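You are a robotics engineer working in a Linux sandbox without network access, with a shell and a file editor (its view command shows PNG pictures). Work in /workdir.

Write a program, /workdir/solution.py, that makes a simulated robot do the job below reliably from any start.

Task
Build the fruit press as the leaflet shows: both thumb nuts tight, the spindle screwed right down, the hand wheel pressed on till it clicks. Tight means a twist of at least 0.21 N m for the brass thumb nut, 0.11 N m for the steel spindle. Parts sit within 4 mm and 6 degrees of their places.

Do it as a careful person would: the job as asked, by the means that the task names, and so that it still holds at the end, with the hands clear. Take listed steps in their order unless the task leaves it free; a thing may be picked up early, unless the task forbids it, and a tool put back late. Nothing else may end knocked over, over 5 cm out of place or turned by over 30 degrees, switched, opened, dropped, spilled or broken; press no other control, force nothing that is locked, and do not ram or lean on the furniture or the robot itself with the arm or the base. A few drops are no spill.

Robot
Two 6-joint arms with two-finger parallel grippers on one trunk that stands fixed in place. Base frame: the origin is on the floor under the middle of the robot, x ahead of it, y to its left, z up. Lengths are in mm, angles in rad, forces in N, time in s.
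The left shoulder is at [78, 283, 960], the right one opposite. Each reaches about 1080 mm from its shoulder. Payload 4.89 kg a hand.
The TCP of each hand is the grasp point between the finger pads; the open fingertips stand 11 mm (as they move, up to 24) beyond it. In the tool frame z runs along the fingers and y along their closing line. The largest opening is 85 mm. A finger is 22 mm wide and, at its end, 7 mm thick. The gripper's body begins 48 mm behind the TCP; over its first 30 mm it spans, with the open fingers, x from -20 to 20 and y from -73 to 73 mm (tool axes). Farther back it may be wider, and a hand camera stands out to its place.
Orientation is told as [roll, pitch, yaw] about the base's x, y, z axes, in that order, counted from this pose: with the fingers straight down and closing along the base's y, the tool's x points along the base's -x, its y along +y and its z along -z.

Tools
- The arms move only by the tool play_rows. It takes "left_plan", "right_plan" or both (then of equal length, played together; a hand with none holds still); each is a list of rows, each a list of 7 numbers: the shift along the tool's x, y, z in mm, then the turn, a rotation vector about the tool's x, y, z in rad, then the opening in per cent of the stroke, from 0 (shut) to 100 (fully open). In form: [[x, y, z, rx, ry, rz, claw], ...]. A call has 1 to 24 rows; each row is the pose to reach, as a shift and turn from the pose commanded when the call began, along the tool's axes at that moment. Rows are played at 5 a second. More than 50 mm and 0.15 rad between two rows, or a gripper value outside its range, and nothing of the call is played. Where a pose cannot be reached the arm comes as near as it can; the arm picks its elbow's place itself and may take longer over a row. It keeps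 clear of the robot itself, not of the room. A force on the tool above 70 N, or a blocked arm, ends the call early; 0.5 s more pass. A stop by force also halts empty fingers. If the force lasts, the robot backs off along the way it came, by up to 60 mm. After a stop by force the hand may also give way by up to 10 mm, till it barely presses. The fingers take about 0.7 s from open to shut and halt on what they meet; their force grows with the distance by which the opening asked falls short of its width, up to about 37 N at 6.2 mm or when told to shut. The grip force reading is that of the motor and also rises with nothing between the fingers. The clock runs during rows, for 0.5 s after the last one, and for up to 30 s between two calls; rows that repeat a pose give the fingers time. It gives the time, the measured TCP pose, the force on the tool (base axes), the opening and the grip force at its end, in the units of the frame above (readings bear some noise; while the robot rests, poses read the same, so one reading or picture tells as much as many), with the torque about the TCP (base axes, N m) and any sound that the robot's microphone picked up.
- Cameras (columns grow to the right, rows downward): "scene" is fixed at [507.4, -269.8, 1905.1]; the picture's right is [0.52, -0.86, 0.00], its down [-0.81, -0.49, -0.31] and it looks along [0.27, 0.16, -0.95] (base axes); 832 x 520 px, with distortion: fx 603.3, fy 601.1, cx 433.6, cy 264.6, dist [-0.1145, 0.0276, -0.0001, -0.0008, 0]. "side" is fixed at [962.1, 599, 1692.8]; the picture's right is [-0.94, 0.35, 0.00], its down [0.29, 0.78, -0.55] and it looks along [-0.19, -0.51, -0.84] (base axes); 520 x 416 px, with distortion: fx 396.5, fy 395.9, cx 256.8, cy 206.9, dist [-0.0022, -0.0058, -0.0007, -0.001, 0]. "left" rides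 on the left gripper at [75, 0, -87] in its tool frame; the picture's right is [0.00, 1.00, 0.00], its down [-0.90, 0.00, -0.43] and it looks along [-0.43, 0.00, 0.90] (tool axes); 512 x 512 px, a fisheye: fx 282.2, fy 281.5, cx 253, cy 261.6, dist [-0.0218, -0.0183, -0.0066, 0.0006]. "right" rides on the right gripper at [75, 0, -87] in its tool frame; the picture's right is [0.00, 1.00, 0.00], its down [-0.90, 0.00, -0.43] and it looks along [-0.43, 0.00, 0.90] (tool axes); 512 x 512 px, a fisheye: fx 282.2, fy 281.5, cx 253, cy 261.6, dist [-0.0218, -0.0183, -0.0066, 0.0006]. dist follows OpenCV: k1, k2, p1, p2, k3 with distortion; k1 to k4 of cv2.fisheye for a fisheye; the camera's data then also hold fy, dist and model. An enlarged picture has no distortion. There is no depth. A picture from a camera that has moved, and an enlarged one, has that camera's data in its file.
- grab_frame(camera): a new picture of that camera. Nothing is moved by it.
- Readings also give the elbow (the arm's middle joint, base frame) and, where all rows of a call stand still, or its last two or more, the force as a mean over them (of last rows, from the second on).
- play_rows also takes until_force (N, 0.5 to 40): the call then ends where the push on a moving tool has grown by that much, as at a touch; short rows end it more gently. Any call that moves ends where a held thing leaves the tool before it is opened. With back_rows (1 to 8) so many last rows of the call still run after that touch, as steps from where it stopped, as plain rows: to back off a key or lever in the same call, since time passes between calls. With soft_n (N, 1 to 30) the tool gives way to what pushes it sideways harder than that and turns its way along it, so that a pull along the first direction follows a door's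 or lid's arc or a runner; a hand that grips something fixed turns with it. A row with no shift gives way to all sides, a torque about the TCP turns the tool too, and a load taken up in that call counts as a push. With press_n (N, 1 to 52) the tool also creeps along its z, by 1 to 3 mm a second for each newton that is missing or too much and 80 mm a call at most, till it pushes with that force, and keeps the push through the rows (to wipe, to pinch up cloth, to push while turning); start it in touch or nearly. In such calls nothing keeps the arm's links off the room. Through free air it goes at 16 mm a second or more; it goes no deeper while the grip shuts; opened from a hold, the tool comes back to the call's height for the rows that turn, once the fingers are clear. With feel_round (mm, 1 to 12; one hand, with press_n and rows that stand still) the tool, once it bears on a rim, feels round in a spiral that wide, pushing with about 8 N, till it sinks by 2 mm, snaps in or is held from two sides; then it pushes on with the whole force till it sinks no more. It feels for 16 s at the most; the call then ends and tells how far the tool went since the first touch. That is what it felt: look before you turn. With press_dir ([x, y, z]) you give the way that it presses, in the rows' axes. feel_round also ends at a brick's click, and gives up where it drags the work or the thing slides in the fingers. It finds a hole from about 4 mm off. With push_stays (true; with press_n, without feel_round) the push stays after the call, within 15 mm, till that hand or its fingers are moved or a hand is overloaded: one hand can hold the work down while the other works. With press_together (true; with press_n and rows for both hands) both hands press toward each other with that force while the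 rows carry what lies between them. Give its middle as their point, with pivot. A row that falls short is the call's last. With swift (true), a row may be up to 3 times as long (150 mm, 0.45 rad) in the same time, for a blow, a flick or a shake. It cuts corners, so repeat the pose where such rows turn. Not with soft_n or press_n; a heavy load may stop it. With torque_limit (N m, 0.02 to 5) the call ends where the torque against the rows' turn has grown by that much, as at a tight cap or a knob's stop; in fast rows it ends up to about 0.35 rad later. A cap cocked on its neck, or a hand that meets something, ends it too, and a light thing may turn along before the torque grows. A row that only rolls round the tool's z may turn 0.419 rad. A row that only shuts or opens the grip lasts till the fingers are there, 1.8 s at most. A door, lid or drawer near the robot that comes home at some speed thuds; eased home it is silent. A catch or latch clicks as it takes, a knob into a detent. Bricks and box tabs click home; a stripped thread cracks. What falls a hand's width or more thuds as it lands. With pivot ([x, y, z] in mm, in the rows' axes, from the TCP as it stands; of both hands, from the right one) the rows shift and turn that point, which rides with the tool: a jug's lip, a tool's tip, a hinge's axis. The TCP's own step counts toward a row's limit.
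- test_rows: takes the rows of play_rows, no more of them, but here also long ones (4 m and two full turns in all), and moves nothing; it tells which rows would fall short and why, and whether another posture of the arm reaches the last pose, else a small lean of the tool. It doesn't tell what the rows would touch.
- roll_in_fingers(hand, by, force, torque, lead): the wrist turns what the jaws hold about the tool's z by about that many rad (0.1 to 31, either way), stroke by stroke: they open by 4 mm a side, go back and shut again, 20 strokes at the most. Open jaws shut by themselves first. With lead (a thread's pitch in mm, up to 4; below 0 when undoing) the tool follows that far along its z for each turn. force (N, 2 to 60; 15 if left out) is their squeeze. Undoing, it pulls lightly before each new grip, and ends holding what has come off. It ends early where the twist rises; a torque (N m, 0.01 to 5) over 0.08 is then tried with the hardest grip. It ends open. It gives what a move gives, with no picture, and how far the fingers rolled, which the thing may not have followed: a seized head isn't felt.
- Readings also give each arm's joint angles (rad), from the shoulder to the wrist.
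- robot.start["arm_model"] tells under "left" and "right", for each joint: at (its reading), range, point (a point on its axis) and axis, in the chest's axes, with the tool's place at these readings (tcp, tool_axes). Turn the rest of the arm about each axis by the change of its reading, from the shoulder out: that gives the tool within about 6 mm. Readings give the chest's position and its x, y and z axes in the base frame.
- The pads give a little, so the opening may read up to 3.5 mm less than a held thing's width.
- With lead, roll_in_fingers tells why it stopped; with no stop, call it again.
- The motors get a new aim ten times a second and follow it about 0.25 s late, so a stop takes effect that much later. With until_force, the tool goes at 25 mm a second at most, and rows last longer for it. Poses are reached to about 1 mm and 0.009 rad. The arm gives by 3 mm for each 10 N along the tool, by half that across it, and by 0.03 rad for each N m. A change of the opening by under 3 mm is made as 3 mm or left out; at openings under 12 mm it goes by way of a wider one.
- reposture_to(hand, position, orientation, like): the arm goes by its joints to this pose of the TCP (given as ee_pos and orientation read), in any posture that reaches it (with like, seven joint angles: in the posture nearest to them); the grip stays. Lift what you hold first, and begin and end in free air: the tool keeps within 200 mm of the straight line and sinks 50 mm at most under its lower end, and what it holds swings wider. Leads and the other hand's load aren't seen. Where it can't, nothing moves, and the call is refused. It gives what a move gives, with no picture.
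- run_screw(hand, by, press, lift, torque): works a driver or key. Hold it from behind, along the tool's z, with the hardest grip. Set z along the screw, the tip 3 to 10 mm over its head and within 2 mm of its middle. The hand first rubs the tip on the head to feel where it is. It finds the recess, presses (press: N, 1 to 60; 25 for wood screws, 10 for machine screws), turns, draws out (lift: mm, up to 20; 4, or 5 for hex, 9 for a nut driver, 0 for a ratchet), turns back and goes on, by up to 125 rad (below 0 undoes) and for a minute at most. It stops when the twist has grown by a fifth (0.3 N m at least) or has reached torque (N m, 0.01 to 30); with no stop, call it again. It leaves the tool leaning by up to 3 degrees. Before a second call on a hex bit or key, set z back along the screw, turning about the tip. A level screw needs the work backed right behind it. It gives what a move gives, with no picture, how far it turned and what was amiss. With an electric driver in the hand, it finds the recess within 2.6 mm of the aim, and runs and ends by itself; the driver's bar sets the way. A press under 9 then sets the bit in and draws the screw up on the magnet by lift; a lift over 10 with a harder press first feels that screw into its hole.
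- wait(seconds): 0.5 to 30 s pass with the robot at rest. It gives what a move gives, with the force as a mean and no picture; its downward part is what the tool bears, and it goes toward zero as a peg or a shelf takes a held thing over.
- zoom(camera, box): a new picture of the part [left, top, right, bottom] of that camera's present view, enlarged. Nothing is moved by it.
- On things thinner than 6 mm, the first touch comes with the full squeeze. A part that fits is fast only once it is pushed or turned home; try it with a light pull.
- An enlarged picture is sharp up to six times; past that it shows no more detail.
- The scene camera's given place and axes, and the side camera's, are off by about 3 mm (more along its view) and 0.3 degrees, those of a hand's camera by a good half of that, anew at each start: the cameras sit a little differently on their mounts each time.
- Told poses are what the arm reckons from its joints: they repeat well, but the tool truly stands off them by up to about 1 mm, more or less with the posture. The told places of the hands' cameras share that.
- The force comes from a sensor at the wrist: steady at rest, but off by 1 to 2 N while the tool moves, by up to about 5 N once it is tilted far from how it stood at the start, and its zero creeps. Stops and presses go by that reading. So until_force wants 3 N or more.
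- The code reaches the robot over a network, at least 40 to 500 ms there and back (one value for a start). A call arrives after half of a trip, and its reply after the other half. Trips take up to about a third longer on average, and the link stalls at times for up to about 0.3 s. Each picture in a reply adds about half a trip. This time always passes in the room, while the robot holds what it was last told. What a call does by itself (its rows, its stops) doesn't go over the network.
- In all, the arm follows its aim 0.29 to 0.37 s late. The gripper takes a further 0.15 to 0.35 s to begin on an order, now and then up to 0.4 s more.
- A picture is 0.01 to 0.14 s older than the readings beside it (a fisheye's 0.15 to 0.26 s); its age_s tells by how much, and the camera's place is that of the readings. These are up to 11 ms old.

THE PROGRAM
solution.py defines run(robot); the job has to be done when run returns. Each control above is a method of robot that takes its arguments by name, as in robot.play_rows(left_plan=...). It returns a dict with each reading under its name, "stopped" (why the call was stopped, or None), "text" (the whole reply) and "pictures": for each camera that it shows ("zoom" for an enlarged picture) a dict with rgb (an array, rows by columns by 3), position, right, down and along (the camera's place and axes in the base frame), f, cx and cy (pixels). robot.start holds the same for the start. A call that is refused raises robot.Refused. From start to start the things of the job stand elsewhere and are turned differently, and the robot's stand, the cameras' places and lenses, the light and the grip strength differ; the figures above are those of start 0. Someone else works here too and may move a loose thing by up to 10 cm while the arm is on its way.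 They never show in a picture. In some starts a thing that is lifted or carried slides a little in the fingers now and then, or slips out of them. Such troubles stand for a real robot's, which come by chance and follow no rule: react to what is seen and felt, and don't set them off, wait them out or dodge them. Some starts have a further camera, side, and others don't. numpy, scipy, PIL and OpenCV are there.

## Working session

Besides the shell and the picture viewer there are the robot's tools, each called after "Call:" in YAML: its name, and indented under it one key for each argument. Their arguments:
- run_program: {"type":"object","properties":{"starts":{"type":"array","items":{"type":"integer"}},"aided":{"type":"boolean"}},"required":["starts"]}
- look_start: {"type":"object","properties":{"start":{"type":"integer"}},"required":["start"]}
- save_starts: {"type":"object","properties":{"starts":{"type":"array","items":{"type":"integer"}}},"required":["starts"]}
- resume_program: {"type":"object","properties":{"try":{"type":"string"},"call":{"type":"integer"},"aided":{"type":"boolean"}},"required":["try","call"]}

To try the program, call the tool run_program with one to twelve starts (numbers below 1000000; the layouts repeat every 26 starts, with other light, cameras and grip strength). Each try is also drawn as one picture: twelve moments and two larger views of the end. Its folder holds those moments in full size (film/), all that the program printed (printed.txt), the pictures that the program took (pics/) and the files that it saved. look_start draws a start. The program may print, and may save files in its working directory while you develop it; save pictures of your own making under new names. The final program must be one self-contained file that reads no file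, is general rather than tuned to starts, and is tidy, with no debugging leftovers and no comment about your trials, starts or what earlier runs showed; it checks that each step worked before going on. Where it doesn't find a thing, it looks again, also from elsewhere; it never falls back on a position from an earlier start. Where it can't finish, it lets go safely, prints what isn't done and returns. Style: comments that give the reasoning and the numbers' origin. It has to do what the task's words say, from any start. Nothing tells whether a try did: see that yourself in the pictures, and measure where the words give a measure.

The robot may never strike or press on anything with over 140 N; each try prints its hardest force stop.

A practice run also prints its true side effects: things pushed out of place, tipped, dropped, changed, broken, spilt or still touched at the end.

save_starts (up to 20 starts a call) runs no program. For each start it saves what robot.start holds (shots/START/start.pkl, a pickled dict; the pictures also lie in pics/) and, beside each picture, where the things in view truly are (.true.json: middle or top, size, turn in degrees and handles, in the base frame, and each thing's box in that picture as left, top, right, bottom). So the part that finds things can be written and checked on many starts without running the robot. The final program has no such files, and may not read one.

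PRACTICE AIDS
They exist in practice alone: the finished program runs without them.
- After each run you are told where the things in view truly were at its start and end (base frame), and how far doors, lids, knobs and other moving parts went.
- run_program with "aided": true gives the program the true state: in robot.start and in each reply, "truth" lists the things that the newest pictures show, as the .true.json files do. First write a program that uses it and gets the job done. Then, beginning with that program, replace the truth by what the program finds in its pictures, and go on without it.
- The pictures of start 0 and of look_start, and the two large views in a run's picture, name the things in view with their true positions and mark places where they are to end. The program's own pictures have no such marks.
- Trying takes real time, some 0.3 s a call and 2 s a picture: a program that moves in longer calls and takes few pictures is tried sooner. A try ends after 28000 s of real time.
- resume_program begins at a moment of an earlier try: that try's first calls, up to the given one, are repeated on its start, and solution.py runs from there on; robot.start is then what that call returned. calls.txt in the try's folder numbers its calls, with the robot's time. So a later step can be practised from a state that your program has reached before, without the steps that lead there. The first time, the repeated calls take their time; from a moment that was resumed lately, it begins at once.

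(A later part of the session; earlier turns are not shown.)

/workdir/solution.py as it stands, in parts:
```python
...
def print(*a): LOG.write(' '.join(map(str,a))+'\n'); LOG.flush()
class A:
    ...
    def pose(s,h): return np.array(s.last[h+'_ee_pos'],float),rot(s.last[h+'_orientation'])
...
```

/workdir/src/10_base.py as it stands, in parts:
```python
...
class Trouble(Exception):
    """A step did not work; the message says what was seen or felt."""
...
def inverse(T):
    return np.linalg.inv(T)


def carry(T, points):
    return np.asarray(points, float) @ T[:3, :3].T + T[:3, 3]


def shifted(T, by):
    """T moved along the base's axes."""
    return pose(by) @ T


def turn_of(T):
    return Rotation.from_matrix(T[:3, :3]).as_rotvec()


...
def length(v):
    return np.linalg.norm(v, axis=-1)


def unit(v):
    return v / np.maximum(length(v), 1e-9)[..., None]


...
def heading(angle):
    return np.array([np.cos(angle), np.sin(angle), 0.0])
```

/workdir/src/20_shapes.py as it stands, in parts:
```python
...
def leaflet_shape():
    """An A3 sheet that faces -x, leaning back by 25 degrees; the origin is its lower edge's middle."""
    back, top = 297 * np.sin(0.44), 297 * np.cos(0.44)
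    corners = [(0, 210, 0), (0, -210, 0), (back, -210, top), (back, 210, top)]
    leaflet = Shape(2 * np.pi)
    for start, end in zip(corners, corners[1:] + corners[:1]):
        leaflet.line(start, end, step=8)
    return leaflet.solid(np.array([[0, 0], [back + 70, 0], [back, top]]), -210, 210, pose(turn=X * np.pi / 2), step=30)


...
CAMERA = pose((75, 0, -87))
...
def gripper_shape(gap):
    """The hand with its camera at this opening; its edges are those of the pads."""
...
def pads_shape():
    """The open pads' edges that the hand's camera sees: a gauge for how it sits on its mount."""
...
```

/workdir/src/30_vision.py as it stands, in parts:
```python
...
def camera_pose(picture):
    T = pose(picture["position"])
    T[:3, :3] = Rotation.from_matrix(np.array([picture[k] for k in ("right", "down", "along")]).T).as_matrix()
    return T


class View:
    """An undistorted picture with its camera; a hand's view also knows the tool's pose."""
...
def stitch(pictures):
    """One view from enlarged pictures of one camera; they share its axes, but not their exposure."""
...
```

```bash
cd /workdir; sed -i 's/leaning back by 25 degrees/leaning back by 28 degrees/; s/back, top = 297 \* np.sin(0.44), 297 \* np.cos(0.44)/back, top = 142.0, 264.0/' src/20_shapes.py
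cat > src/40_arm.py <<'E'

# ---------------------------------------------------------------- the arms

# Link lengths, from the joints' axes in robot.start["arm_model"].
UPPER_ARM, FOREARM, WRIST_SIDE, WRIST_LINK, TOOL_LENGTH = 425.0, 392.0, 127.0, 100.0, 242.0
ROLL_LIMIT = 2.95       # the last joint ends at 3.05
ROW_MM, ROW_RAD, MAX_ROWS = 40.0, 0.13, 20      # under play_rows' limits, and under half a turn a call


def tool_axes(facing, lean=0.0):
    """The tool turned so that its camera looks toward facing, the fingers leaning that way by lean."""
    return pose(turn=facing * Z) @ pose(turn=-lean * Y) @ pose(turn=np.pi * Y)


class Arm:
    """One arm: what it reaches, how it moves, and its camera."""

    def __init__(self, robot, side):
        self.robot, self.side = robot, side
        self.sign = 1 if side == "left" else -1
        start = robot.start
        self.base = np.array(start["chest position"]) + start["arm_model"][side]["point"][0]
        self.lens = (start["pictures"].get(side) or robot.grab_frame(camera=side)["pictures"][side])
        self.mount = CAMERA
        self.bias, self.biases = np.zeros(3), []    # from the pose readings to the camera's steadier ones
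        self.reply = start
        self.aim = self.measured                    # the commanded pose, from which rows are counted
        self.opening = self.gap
        self.adrift = False                         # a stop or a press has left the aim uncertain
        self.held, self.hold = None, None           # the thing in the fingers and its pose in tool axes

    # -- readings

    @property
    def measured(self):
        T = pose(self.reply[self.side + "_ee_pos"] + self.bias)
        T[:3, :3] = Rotation.from_euler("xyz", self.reply[self.side + "_orientation"]).as_matrix() * [-1, 1, -1]
        return T

    @property
    def gap(self):
        return self.reply[self.side + "_finger_gap"]

    @property
    def force(self):
        return np.array(self.reply[self.side + "_wrist_force"])

    @property
    def torque(self):
        return np.array(self.reply[self.side + "_ft_torque"])

    # -- kinematics, in the posture the arms start in: elbow up, wrist ahead

    def _wrist(self, place, along):
        """The wrist's middle from the base, the normal of the arm's plane, and the last link's way."""
        wrist = place - TOOL_LENGTH * along - self.base
        swing = np.arctan2(wrist[1], wrist[0]) + self.sign * np.arcsin(min(1, WRIST_SIDE / length(wrist[:2])))
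        normal = heading(swing + np.pi / 2)
        return wrist, normal, unit(np.cross(along, normal))

    def roll(self, T):
        """The last joint's angle at this tool pose."""
        link = self._wrist(T[:3, 3], T[:3, 2])[2]
        return np.arctan2(T[:3, 1] @ link, -T[:3, 0] @ link)

    def spare(self, T):
        """By how many mm the arm is short of full stretch; below 0 where it cannot take the pose."""
        wrist, normal, link = self._wrist(T[:3, 3], T[:3, 2])
        stretch = length(wrist - WRIST_LINK * link + self.sign * WRIST_SIDE * normal)
        if abs(T[:3, 2] @ normal) > 0.92 or abs(self.roll(T)) > ROLL_LIMIT or stretch < 200:
            return -100.0
        return UPPER_ARM + FOREARM - stretch

    def joints(self, T):
        """Middles of the balls, 58 mm in radius, that cover the wrist and the end of the forearm."""
        wrist, normal, link = self._wrist(T[:3, 3], T[:3, 2])
        second = wrist - WRIST_LINK * link
        first = second + self.sign * WRIST_SIDE * normal
        stretch = min(length(first), UPPER_ARM + FOREARM - 1)
        bend = np.arccos((UPPER_ARM ** 2 + stretch ** 2 - FOREARM ** 2) / (2 * UPPER_ARM * stretch))
        elbow = carry(pose(turn=-bend * normal), UPPER_ARM * unit(first))
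        chain = [wrist, second, first, first + 0.6 * (elbow - first)]
        return self.base + np.vstack([np.linspace(a, b, 4) for a, b in zip(chain, chain[1:])])

    def between(self, A, B, mm=ROW_MM, rad=ROW_RAD):
        """Poses from A (left out) to B on a straight line, the last joint never passing its stop."""
        rolls = self.roll(A), self.roll(B)
        swing = np.arccos(np.clip(A[:3, 2] @ B[:3, 2], -1, 1))
        count = int(max(length(B[:3, 3] - A[:3, 3]) / mm, swing / rad, abs(rolls[1] - rolls[0]) / rad)) + 1
        while True:
            poses = [A]
            for s in np.arange(1, count) / count:
                T = pose(A[:3, 3] + s * (B[:3, 3] - A[:3, 3]))
                along = unit(A[:3, 2] + s * (B[:3, 2] - A[:3, 2]))
                link = self._wrist(T[:3, 3], along)[2]
                x = carry(pose(turn=(rolls[0] + s * (rolls[1] - rolls[0])) * along), -link)
                T[:3, :3] = np.c_[x, np.cross(along, x), along]
                poses.append(T)
            poses.append(B)
            if count > 150 or all(length(turn_of(inverse(a) @ b)) < 1.1 * rad for a, b in zip(poses, poses[1:])):
                return poses[1:]
            count += 1 + count // 4

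    def within_reach(self, T, spare=14.0):
        """T, drawn toward the arm's base as far as it has to be."""
        for _ in range(8):
            short = spare - self.spare(T)
            if short <= 0 or short > 100 + spare - 1e-6:
                break
            T = shifted(T, unit((self.base - T[:3, 3]) * [1, 1, 0]) * (short + 1))
        return T

    # -- moving

    def rows(self, poses):
        steps = [inverse(self.aim) @ T for T in poses]
        share = float(np.clip(100 * self.opening / 85, 0, 100))
        return [[*map(float, step[:3, 3]), *map(float, turn_of(step)), share] for step in steps]

    def heard(self, reply, aim=None):
        """Takes in a reply; aim is the commanded pose if the call ran through freely."""
        self.reply = reply
        if aim is None:
            self.aim, self.adrift = self.measured, True
        else:
            self.aim = aim

    def play(self, poses, **options):
        """Plays the poses as rows; gives why it stopped, or None."""
        for first in range(0, len(poses), MAX_ROWS):
            part = poses[first:first + MAX_ROWS]
            reply = self.robot.play_rows(**{self.side + "_plan": self.rows(part)}, **options)
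            yielding = "press_n" in options or "soft_n" in options
            self.heard(reply, None if reply["stopped"] or yielding else part[-1])
            if reply["stopped"]:
                return reply["stopped"]
        return None

    def move(self, *goals, mm=ROW_MM, rad=ROW_RAD, **options):
        """Goes through the goals and comes to rest, which takes two more rows."""
        poses = [self.aim]
        for goal in goals:
            poses += self.between(poses[-1], goal, mm, rad)
        return self.play(poses[1:] + [poses[-1]] * 2, **options)

    def free_move(self, *goals, **options):
        """A move through free air. The pose read at its end tells where the aim truly is."""
        stopped = self.move(*goals, **options)
        if stopped:
            raise Trouble(f"the {self.side} arm was stopped on its way: {stopped}")
        # A reading errs by 0.3 mm, so a sure aim takes over only a quarter of the difference.
        miss = inverse(self.aim) @ self.measured
        share = 1.0 if self.adrift or length(miss[:3, 3]) > 1.5 else 0.25
        self.aim, self.adrift = self.aim @ pose(share * miss[:3, 3], share * turn_of(miss)), False

    def set_gap(self, opening, rows=4):
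        self.opening = opening
        return self.play([self.aim] * rows)

    # -- its camera

    def look(self, points, margin=12.0):
        """An enlarged picture round these points."""
        local = carry(inverse(self.aim @ self.mount), np.array(points, float).reshape(-1, 3))
        pictures = [self._zoom(local, margin)]
        return self._view(pictures)

    def _zoom(self, local, margin):
        off_axis = np.minimum(np.arctan2(length(local[:, :2]), local[:, 2]), 0.85)
        pixels = self.lens["f"] * off_axis[:, None] * unit(local[:, :2]) + [self.lens["cx"], self.lens["cy"]]
        low, high = pixels.min(0), pixels.max(0)
        # Past six times a picture gains nothing: 43 is half of a sixth of its width.
        half = max(43, (high - low).max() / 2 + self.lens["f"] * margin / length(local).min())
        box = np.clip([(low + high) / 2 - half, (low + high) / 2 + half], 0, self.lens["rgb"].shape[1::-1])
        return self.robot.zoom(camera=self.side, box=[int(edge) for edge in box.ravel()])["pictures"]["zoom"]

    def _view(self, pictures):
        first = pictures[0]
        view = stitch(pictures) if len(pictures) > 1 else \
            View(first["rgb"], camera_pose(first), first["f"], (first["cx"], first["cy"]))
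        view.tool = view.camera @ inverse(CAMERA)
        view.camera = view.tool @ self.mount
        view.blockers = [(gripper_shape(self.gap), view.tool, 0.7)]
        miss = view.tool[:3, 3] - self.reply[self.side + "_ee_pos"]
        if length(miss) < 2.5:
            self.biases.append(miss)
            self.bias = np.median(self.biases, 0)
        return view

    def calibrate(self):
        """The camera sits some 2 mm off its told place; its picture of the open pads tells how."""
        pads = pads_shape()
        local = carry(inverse(CAMERA), pads.edges[:, :3])
        view = self._view([self._zoom(local[side * local[:, 0] > 0], 7.0) for side in (1, -1)])
        view.camera, view.blockers = CAMERA, []
        T, _ = fit(view, pads, np.eye(4), [6, 6, 6, 0, 0, 0])
        T, quality = fit(view, pads, T, [1.5, 1.5, 1.5, 0.004, 0.004, 0.004])
        if quality > 0.55:
            self.mount = inverse(T) @ CAMERA
        return quality > 0.55

E
cat > dev/build.py <<'E'
import glob,sys
src=''.join(open(f).read() for f in sorted(glob.glob('/workdir/src/*.py')))
for extra in sys.argv[1:]: src+='\n\n'+open('/workdir/dev/'+extra).read()
open('/workdir/solution.py','w').write(src.rstrip('\n')+'\n')
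E
cat > dev/collect.py <<'E'
import pickle
def scene_tiles(robot, lens):
    C=camera_pose(lens); H,W=lens['rgb'].shape[:2]
    xs,ys=np.meshgrid(np.arange(540,1260,30),np.arange(-800,640,30))
    loc=carry(inverse(C),np.c_[xs.ravel(),ys.ravel(),np.full(xs.size,TABLE_Z)])
    px=cv2.projectPoints(loc,np.zeros(3),np.zeros(3),np.array([[lens['f'],0,lens['cx']],[0,lens['fy'],lens['cy']],[0,0,1]]),np.array(lens['dist'],float))[0].reshape(-1,2)
    px=px[((px>0)&(px<[W,H])).all(1)]
    zoom=np.median(loc[:,2])/lens['f']/0.9; size=np.array([W,H])/zoom
    low,high=px.min(0),px.max(0); n=np.ceil((high-low-0.1*size)/(0.9*size)).astype(int)
    out=[]
    for x in np.linspace(low[0],max(low[0],high[0]-size[0]),n[0]):
        for y in np.linspace(low[1],max(low[1],high[1]-size[1]),n[1]):
            if ((px>[x,y]+0.05*size)&(px<[x,y]+0.95*size)).all(1).any():
                out.append(robot.zoom(camera='scene',box=[int(x),int(y),int(min(W,x+size[0])),int(min(H,y+size[1]))])['pictures']['zoom'])
    return out
def run(robot):
    D={'truth':robot.start['truth'],'views':[]}
    arms={s:Arm(robot,s) for s in ('left','right')}
    for s,a in arms.items():
        a.free_move(pose((340,a.sign*560,1050))@tool_axes(0))
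        D[s+'_ok']=a.calibrate(); D[s]=a.mount
    D['tiles']=scene_tiles(robot,robot.start['pictures']['scene'])
    T=robot.grab_frame(camera='scene')['truth']
    D['truth']=T+[t for t in D['truth'] if t['centre'] not in [u['centre'] for u in T]]
    def shot(a,name,c,z,rad,facing=0):
        H=a.within_reach(pose((c[0],c[1],z))@tool_axes(facing))
        a.free_move(a.within_reach(pose((*a.aim[:2,3],1000))@tool_axes(0)),a.within_reach(pose((c[0],c[1],1000))@tool_axes(facing)),H)
        v=a.look([c],rad); D['views'].append(dict(name=name,rgb=v.rgb,camera=v.camera,f=v.f,centre=v.centre,tool=v.tool,gap=a.gap,side=a.side,c=c))
    n=0
    for t in D['truth']:
        k=t['name'].split()[-1]; c=t['centre']
        if k=='ring':
            for f in (-1.5,1.5): shot(arms['right'],k,c,850,80,f)
        if k in('hoop','spindle'): shot(arms['right'],k,c,c[2]+100,80 if k=='hoop' else 50)
        if k=='nut' and n==0: n=1; shot(arms['right'],k,c,880,45)
        if k=='plate': shot(arms['right'],k,c,910,70)
        if k=='pan': shot(arms['right'],k,[c[0],c[1],780],980,135)
    arms['right'].free_move(pose((*arms['right'].aim[:2,3],1000))@tool_axes(0),pose((340,-560,1050))@tool_axes(0))
    st=[t for t in D['truth'] if 'stave' in t['name']]
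    for t in (st[1],st[-2]): shot(arms['left'],'stave',[*t['centre'][:2],810],910,70,np.radians(t['yaw']))
    for t in D['truth']:
        if 'bar' in t['name']: shot(arms['left'],'bar',t['centre'],910,120)
    pickle.dump(D,open('data.pkl','wb'))
E
python3 dev/build.py collect.py; python3 -c "
exec(open('/workdir/solution.py').read())
import pickle
class R: start=pickle.load(open('shots/0/start.pkl','rb'))
for s in ('left','right'):
    a=Arm(R,s); T=a.aim; print(a.roll(T),a.spare(T),a.joints(T)[[0,4,8,11]], R.start[s+'_joint angles'], len(a.between(T,pose((340,a.sign*560,1050))@tool_axes(2.0,0.6))))
"
```

```text
0.11780167492607013 243.82669388701845 [[ 601.5         356.3        1338.7       ]
 [ 502.1930597   344.54705963 1338.7       ]
 [ 487.26682543  470.66687382 1338.7       ]
 [ 255.19593611  443.20136824 1365.30429167]] [-0.133, 0.091, 0.0, 1.593, 1.684, 1.571, -0.131] 17
0.311324329336527 254.2380143242616 [[ 544.8        -130.48399968 1297.799516  ]
 [ 449.60712632 -161.1158956  1297.73825213]
 [ 488.50964144 -282.01086786 1297.73825213]
 [ 269.56644803 -352.4640946  1346.92423487]] [0.3, 0.154, 0.0, 1.627, 1.782, 1.571, 0.3] 26
```

Call:
run_program:
  starts: [3,9,14,15,5,7]
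  aided: true

```text
start 3: the program ran to its end; ended at 64 s after 37 calls; force stops 0; side effects: none; picture: runs/008_start3/film.png
truly, at the start (base frame, mm): green press pan middle [784.0, -10.0, 839.0], turned -90.0 degrees; slotted basket ring middle [845.0, -259.0, 748.0], turned -96.0 degrees; oak stave middle [753.0, 320.0, 795.0], turned 1.0 degrees; oak stave middle [753.0, 278.0, 795.0], turned 1.0 degrees; oak stave middle [754.0, 236.0, 795.0], turned 1.0 degrees; oak stave middle [754.0, 194.0, 795.0], turned 1.0 degrees; oak stave middle [912.0, 301.0, 795.0], turned 15.0 degrees; oak stave middle [923.0, 261.0, 795.0], turned 15.0 degrees; oak stave middle [934.0, 220.0, 795.0], turned 15.0 degrees; oak stave middle [945.0, 180.0, 795.0], turned 15.0 degrees; steel top hoop middle [872.0, -460.0, 747.0], turned -92.0 degrees; press plate middle [624.0, -218.0, 792.0], turned -178.0 degrees; green cross bar middle [647.0, 269.0, 750.0], turned -75.0 degrees; brass thumb nut middle [653.0, -347.0, 747.0], turned -37.0 degrees; brass thumb nut middle [622.0, -147.0, 747.0], turned -91.0 degrees; steel spindle middle [725.0, -178.0, 753.0], turned -111.0 degrees
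truly, at the end (base frame, mm): green press pan middle [784.0, -10.0, 839.0], turned -90.0 degrees; slotted basket ring middle [845.0, -259.0, 748.0], turned -96.0 degrees; oak stave middle [753.0, 320.0, 795.0], turned 1.0 degrees; oak stave middle [753.0, 278.0, 795.0], turned 1.0 degrees; oak stave middle [754.0, 236.0, 795.0], turned 1.0 degrees; oak stave middle [754.0, 194.0, 795.0], turned 1.0 degrees; oak stave middle [912.0, 301.0, 795.0], turned 15.0 degrees; oak stave middle [923.0, 261.0, 795.0], turned 15.0 degrees; oak stave middle [934.0, 220.0, 795.0], turned 15.0 degrees; oak stave middle [945.0, 180.0, 795.0], turned 15.0 degrees; steel top hoop middle [872.0, -460.0, 747.0], turned -92.0 degrees; press plate middle [624.0, -218.0, 792.0], turned -178.0 degrees; green cross bar middle [647.0, 269.0, 750.0], turned -75.0 degrees; brass thumb nut middle [653.0, -347.0, 747.0], turned -37.0 degrees; brass thumb nut middle [622.0, -147.0, 747.0], turned -91.0 degrees; steel spindle middle [725.0, -178.0, 753.0], turned -111.0 degrees

start 9: the program ran to its end; ended at 63 s after 40 calls; force stops 0; side effects: none; picture: runs/008_start9/film.png
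truly, at the start (base frame, mm): green press pan middle [775.0, -68.0, 839.0], turned -91.0 degrees; slotted basket ring middle [847.0, -256.0, 748.0], turned -82.0 degrees; oak stave middle [755.0, 289.0, 795.0], turned 6.0 degrees; oak stave middle [760.0, 247.0, 795.0], turned 6.0 degrees; oak stave middle [764.0, 206.0, 795.0], turned 6.0 degrees; oak stave middle [768.0, 164.0, 795.0], turned 6.0 degrees; oak stave middle [921.0, 255.0, 795.0], turned -7.0 degrees; oak stave middle [915.0, 213.0, 795.0], turned -7.0 degrees; oak stave middle [910.0, 171.0, 795.0], turned -7.0 degrees; oak stave middle [905.0, 130.0, 795.0], turned -7.0 degrees; steel top hoop middle [832.0, -513.0, 747.0], turned -110.0 degrees; press plate middle [714.0, -235.0, 792.0], turned -93.0 degrees; green cross bar middle [633.0, 212.0, 750.0], turned -85.0 degrees; brass thumb nut middle [619.0, -222.0, 747.0], turned 134.0 degrees; brass thumb nut middle [618.0, -127.0, 747.0], turned 46.0 degrees; steel spindle middle [821.0, -385.0, 753.0], turned -121.0 degrees
truly, at the end (base frame, mm): green press pan middle [775.0, -68.0, 839.0], turned -91.0 degrees; slotted basket ring middle [847.0, -256.0, 748.0], turned -82.0 degrees; oak stave middle [755.0, 289.0, 795.0], turned 6.0 degrees; oak stave middle [760.0, 247.0, 795.0], turned 6.0 degrees; oak stave middle [764.0, 206.0, 795.0], turned 6.0 degrees; oak stave middle [768.0, 164.0, 795.0], turned 6.0 degrees; oak stave middle [921.0, 255.0, 795.0], turned -7.0 degrees; oak stave middle [915.0, 213.0, 795.0], turned -7.0 degrees; oak stave middle [910.0, 171.0, 795.0], turned -7.0 degrees; oak stave middle [905.0, 130.0, 795.0], turned -7.0 degrees; steel top hoop middle [832.0, -513.0, 747.0], turned -110.0 degrees; press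 plate middle [714.0, -235.0, 792.0], turned -93.0 degrees; green cross bar middle [633.0, 212.0, 750.0], turned -85.0 degrees; brass thumb nut middle [619.0, -222.0, 747.0], turned 134.0 degrees; brass thumb nut middle [618.0, -127.0, 747.0], turned 46.0 degrees; steel spindle middle [821.0, -385.0, 753.0], turned -121.0 degrees

start 14: the program ran to its end; ended at 74 s after 41 calls; force stops 0; side effects: none; picture: runs/008_start14/film.png
truly, at the start (base frame, mm): green press pan middle [856.0, 2.0, 839.0], turned -93.0 degrees; slotted basket ring middle [900.0, -210.0, 748.0], turned -80.0 degrees; oak stave middle [815.0, 283.0, 795.0], turned 0.0 degrees; oak stave middle [815.0, 241.0, 795.0], turned 0.0 degrees; oak stave middle [815.0, 199.0, 795.0], turned 0.0 degrees; oak stave middle [815.0, 157.0, 795.0], turned 0.0 degrees; oak stave middle [906.0, 293.0, 795.0], turned -7.0 degrees; oak stave middle [901.0, 251.0, 795.0], turned -7.0 degrees; oak stave middle [896.0, 210.0, 795.0], turned -7.0 degrees; oak stave middle [891.0, 168.0, 795.0], turned -7.0 degrees; steel top hoop middle [876.0, -402.0, 747.0], turned 100.0 degrees; press plate middle [773.0, -189.0, 792.0], turned -86.0 degrees; green cross bar middle [717.0, 294.0, 750.0], turned 98.0 degrees; brass thumb nut middle [688.0, -166.0, 747.0], turned 71.0 degrees; brass thumb nut middle [698.0, -68.0, 747.0], turned -99.0 degrees; steel spindle middle [706.0, -321.0, 753.0], turned -175.0 degrees
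truly, at the end (base frame, mm): green press pan middle [856.0, 2.0, 839.0], turned -93.0 degrees; slotted basket ring middle [900.0, -210.0, 748.0], turned -80.0 degrees; oak stave middle [815.0, 283.0, 795.0], turned 0.0 degrees; oak stave middle [815.0, 241.0, 795.0], turned 0.0 degrees; oak stave middle [815.0, 199.0, 795.0], turned 0.0 degrees; oak stave middle [815.0, 157.0, 795.0], turned 0.0 degrees; oak stave middle [906.0, 293.0, 795.0], turned -7.0 degrees; oak stave middle [901.0, 251.0, 795.0], turned -7.0 degrees; oak stave middle [896.0, 210.0, 795.0], turned -7.0 degrees; oak stave middle [891.0, 168.0, 795.0], turned -7.0 degrees; steel top hoop middle [876.0, -402.0, 747.0], turned 100.0 degrees; press plate middle [773.0, -189.0, 792.0], turned -86.0 degrees; green cross bar middle [717.0, 294.0, 750.0], turned 98.0 degrees; brass thumb nut middle [688.0, -166.0, 747.0], turned 71.0 degrees; brass thumb nut middle [698.0, -68.0, 747.0], turned -99.0 degrees; steel spindle middle [706.0, -321.0, 753.0], turned -175.0 degrees

start 15: the program ran to its end; ended at 77 s after 42 calls; force stops 0; side effects: none; picture: runs/008_start15/film.png
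truly, at the start (base frame, mm): green press pan middle [1064.0, 63.0, 839.0], turned 92.0 degrees; slotted basket ring middle [964.0, -204.0, 748.0], turned -87.0 degrees; oak stave middle [744.0, 206.0, 795.0], turned -1.0 degrees; oak stave middle [743.0, 164.0, 795.0], turned -1.0 degrees; oak stave middle [743.0, 122.0, 795.0], turned -1.0 degrees; oak stave middle [742.0, 80.0, 795.0], turned -1.0 degrees; oak stave middle [950.0, 357.0, 795.0], turned -7.0 degrees; oak stave middle [945.0, 315.0, 795.0], turned -7.0 degrees; oak stave middle [940.0, 273.0, 795.0], turned -7.0 degrees; oak stave middle [935.0, 232.0, 795.0], turned -7.0 degrees; steel top hoop middle [928.0, -348.0, 747.0], turned -179.0 degrees; press plate middle [817.0, -54.0, 792.0], turned -102.0 degrees; green cross bar middle [907.0, 67.0, 750.0], turned 87.0 degrees; brass thumb nut middle [719.0, -306.0, 747.0], turned -30.0 degrees; brass thumb nut middle [725.0, -154.0, 747.0], turned 130.0 degrees; steel spindle middle [808.0, -164.0, 753.0], turned -108.0 degrees
truly, at the end (base frame, mm): green press pan middle [1064.0, 63.0, 839.0], turned 92.0 degrees; slotted basket ring middle [964.0, -204.0, 748.0], turned -87.0 degrees; oak stave middle [744.0, 206.0, 795.0], turned -1.0 degrees; oak stave middle [743.0, 164.0, 795.0], turned -1.0 degrees; oak stave middle [743.0, 122.0, 795.0], turned -1.0 degrees; oak stave middle [742.0, 80.0, 795.0], turned -1.0 degrees; oak stave middle [950.0, 357.0, 795.0], turned -7.0 degrees; oak stave middle [945.0, 315.0, 795.0], turned -7.0 degrees; oak stave middle [940.0, 273.0, 795.0], turned -7.0 degrees; oak stave middle [935.0, 232.0, 795.0], turned -7.0 degrees; steel top hoop middle [928.0, -348.0, 747.0], turned -179.0 degrees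; press plate middle [817.0, -54.0, 792.0], turned -102.0 degrees; green cross bar middle [907.0, 67.0, 750.0], turned 87.0 degrees; brass thumb nut middle [719.0, -306.0, 747.0], turned -30.0 degrees; brass thumb nut middle [725.0, -154.0, 747.0], turned 130.0 degrees; steel spindle middle [808.0, -164.0, 753.0], turned -108.0 degrees

start 5: the program ran to its end; ended at 61 s after 40 calls; force stops 0; side effects: none; picture: runs/008_start5/film.png
truly, at the start (base frame, mm): green press pan middle [719.0, -14.0, 839.0], turned 92.0 degrees; slotted basket ring middle [866.0, -223.0, 748.0], turned -108.0 degrees; oak stave middle [771.0, 321.0, 795.0], turned -3.0 degrees; oak stave middle [769.0, 279.0, 795.0], turned -3.0 degrees; oak stave middle [766.0, 237.0, 795.0], turned -3.0 degrees; oak stave middle [764.0, 195.0, 795.0], turned -3.0 degrees; oak stave middle [868.0, 280.0, 795.0], turned 29.0 degrees; oak stave middle [889.0, 244.0, 795.0], turned 29.0 degrees; oak stave middle [909.0, 207.0, 795.0], turned 29.0 degrees; oak stave middle [930.0, 170.0, 795.0], turned 29.0 degrees; steel top hoop middle [860.0, -394.0, 747.0], turned 21.0 degrees; press plate middle [715.0, -180.0, 792.0], turned -90.0 degrees; green cross bar middle [641.0, 211.0, 750.0], turned 74.0 degrees; brass thumb nut middle [730.0, -267.0, 747.0], turned 151.0 degrees; brass thumb nut middle [632.0, -199.0, 747.0], turned -152.0 degrees; steel spindle middle [711.0, -332.0, 779.0], turned -86.0 degrees
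truly, at the end (base frame, mm): green press pan middle [719.0, -14.0, 839.0], turned 92.0 degrees; slotted basket ring middle [866.0, -223.0, 748.0], turned -108.0 degrees; oak stave middle [771.0, 321.0, 795.0], turned -3.0 degrees; oak stave middle [769.0, 279.0, 795.0], turned -3.0 degrees; oak stave middle [766.0, 237.0, 795.0], turned -3.0 degrees; oak stave middle [764.0, 195.0, 795.0], turned -3.0 degrees; oak stave middle [868.0, 280.0, 795.0], turned 29.0 degrees; oak stave middle [889.0, 244.0, 795.0], turned 29.0 degrees; oak stave middle [909.0, 207.0, 795.0], turned 29.0 degrees; oak stave middle [930.0, 170.0, 795.0], turned 29.0 degrees; steel top hoop middle [860.0, -394.0, 747.0], turned 21.0 degrees; press plate middle [715.0, -180.0, 792.0], turned -90.0 degrees; green cross bar middle [641.0, 211.0, 750.0], turned 74.0 degrees; brass thumb nut middle [730.0, -267.0, 747.0], turned 151.0 degrees; brass thumb nut middle [632.0, -199.0, 747.0], turned -152.0 degrees; steel spindle middle [711.0, -332.0, 779.0], turned -86.0 degrees

start 7: the program ran to its end; ended at 72 s after 41 calls; force stops 0; side effects: none; picture: runs/008_start7/film.png
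truly, at the start (base frame, mm): green press pan middle [805.0, -99.0, 839.0], turned -99.0 degrees; slotted basket ring middle [869.0, -304.0, 748.0], turned -175.0 degrees; oak stave middle [710.0, 186.0, 795.0], turned -27.0 degrees; oak stave middle [691.0, 148.0, 795.0], turned -27.0 degrees; oak stave middle [673.0, 111.0, 795.0], turned -27.0 degrees; oak stave middle [654.0, 73.0, 795.0], turned -27.0 degrees; oak stave middle [845.0, 188.0, 795.0], turned 0.0 degrees; oak stave middle [845.0, 146.0, 795.0], turned 0.0 degrees; oak stave middle [845.0, 104.0, 795.0], turned 0.0 degrees; oak stave middle [845.0, 62.0, 795.0], turned 0.0 degrees; steel top hoop middle [848.0, -592.0, 747.0], turned 32.0 degrees; press plate middle [724.0, -301.0, 792.0], turned -96.0 degrees; green cross bar middle [868.0, 285.0, 750.0], turned 25.0 degrees; brass thumb nut middle [633.0, -292.0, 747.0], turned 38.0 degrees; brass thumb nut middle [621.0, -218.0, 747.0], turned -178.0 degrees; steel spindle middle [833.0, -448.0, 753.0], turned -19.0 degrees
truly, at the end (base frame, mm): green press pan middle [805.0, -99.0, 839.0], turned -99.0 degrees; slotted basket ring middle [869.0, -304.0, 748.0], turned -175.0 degrees; oak stave middle [710.0, 186.0, 795.0], turned -27.0 degrees; oak stave middle [691.0, 148.0, 795.0], turned -27.0 degrees; oak stave middle [673.0, 111.0, 795.0], turned -27.0 degrees; oak stave middle [654.0, 73.0, 795.0], turned -27.0 degrees; oak stave middle [845.0, 188.0, 795.0], turned 0.0 degrees; oak stave middle [845.0, 146.0, 795.0], turned 0.0 degrees; oak stave middle [845.0, 104.0, 795.0], turned 0.0 degrees; oak stave middle [845.0, 62.0, 795.0], turned 0.0 degrees; steel top hoop middle [848.0, -592.0, 747.0], turned 32.0 degrees; press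 plate middle [724.0, -301.0, 792.0], turned -96.0 degrees; green cross bar middle [868.0, 285.0, 750.0], turned 25.0 degrees; brass thumb nut middle [633.0, -292.0, 747.0], turned 38.0 degrees; brass thumb nut middle [621.0, -218.0, 747.0], turned -178.0 degrees; steel spindle middle [833.0, -448.0, 753.0], turned -19.0 degrees
```

```bash
cd /workdir && ls -la . src dev dbg runs && wc -l src/*.py
```

```text
.:
total 84
drwxr-xr-x  9 agent agent  4096 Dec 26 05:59 .
drwxr-xr-x 22 root  root   4096 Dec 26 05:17 ..
drwxr-xr-x  2 agent agent  4096 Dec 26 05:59 dbg
drwxr-xr-x  2 agent agent  4096 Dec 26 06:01 dev
drwxr-xr-x  2 agent agent  4096 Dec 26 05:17 pics
drwxr-xr-x 14 agent agent  4096 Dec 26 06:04 runs
drwxr-xr-x 22 agent agent  4096 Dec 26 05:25 shots
-rw-r--r--  1 agent agent 43517 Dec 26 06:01 solution.py
drwxr-xr-x  2 agent agent  4096 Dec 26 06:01 src
drwxr-xr-x  3 agent agent  4096 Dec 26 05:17 start0

dbg:
total 62660
drwxr-xr-x 2 agent agent     4096 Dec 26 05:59 .
drwxr-xr-x 9 agent agent     4096 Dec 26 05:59 ..
-rw-r--r-- 1 agent agent  3348018 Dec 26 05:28 all0.png
-rw-r--r-- 1 agent agent  3203831 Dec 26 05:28 all1.png
-rw-r--r-- 1 agent agent   774671 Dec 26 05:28 all2.png
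-rw-r--r-- 1 agent agent 23609160 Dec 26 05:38 geom.pkl
-rw-r--r-- 1 agent agent  9815789 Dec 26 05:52 grip.pkl
-rw-r--r-- 1 agent agent  1347128 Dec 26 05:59 m.png
-rw-r--r-- 1 agent agent   612228 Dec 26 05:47 m2.png
-rw-r--r-- 1 agent agent      457 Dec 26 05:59 mount0.pkl
-rw-r--r-- 1 agent agent 13101569 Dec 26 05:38 ringviews.pkl
-rw-r--r-- 1 agent agent  8322229 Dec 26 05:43 under.pkl

dev:
total 36
drwxr-xr-x 2 agent agent 4096 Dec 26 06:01 .
drwxr-xr-x 9 agent agent 4096 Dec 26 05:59 ..
-rw-r--r-- 1 agent agent  228 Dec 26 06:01 build.py
-rw-r--r-- 1 agent agent 2696 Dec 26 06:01 collect.py
-rw-r--r-- 1 agent agent 2838 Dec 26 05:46 fit0.py
-rw-r--r-- 1 agent agent 1916 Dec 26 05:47 geo.py
-rw-r--r-- 1 agent agent 1050 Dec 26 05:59 lib.py
-rw-r--r-- 1 agent agent  778 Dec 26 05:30 mont.py
-rw-r--r-- 1 agent agent 3367 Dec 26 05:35 x0.py

runs:
total 56
drwxr-xr-x 14 agent agent 4096 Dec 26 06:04 .
drwxr-xr-x  9 agent agent 4096 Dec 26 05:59 ..
drwxr-xr-x  4 agent agent 4096 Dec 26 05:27 002_start0
drwxr-xr-x  4 agent agent 4096 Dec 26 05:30 003_start0
drwxr-xr-x  4 agent agent 4096 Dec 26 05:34 004_start0
drwxr-xr-x  4 agent agent 4096 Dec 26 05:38 005_start0
drwxr-xr-x  4 agent agent 4096 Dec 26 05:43 006_start0
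drwxr-xr-x  4 agent agent 4096 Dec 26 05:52 007_start0
drwxr-xr-x  4 agent agent 4096 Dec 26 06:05 008_start14
drwxr-xr-x  4 agent agent 4096 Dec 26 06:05 008_start15
drwxr-xr-x  4 agent agent 4096 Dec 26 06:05 008_start3
drwxr-xr-x  4 agent agent 4096 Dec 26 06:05 008_start5
drwxr-xr-x  4 agent agent 4096 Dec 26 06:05 008_start7
drwxr-xr-x  4 agent agent 4096 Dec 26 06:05 008_start9

src:
total 60
drwxr-xr-x 2 agent agent  4096 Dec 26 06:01 .
drwxr-xr-x 9 agent agent  4096 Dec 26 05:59 ..
-rw-r--r-- 1 agent agent  1891 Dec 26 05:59 10_base.py
-rw-r--r-- 1 agent agent 16856 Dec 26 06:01 20_shapes.py
-rw-r--r-- 1 agent agent 12484 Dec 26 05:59 30_vision.py
-rw-r--r-- 1 agent agent  9588 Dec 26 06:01 40_arm.py
   81 src/10_base.py
  335 src/20_shapes.py
  242 src/30_vision.py
  201 src/40_arm.py
  859 total
```

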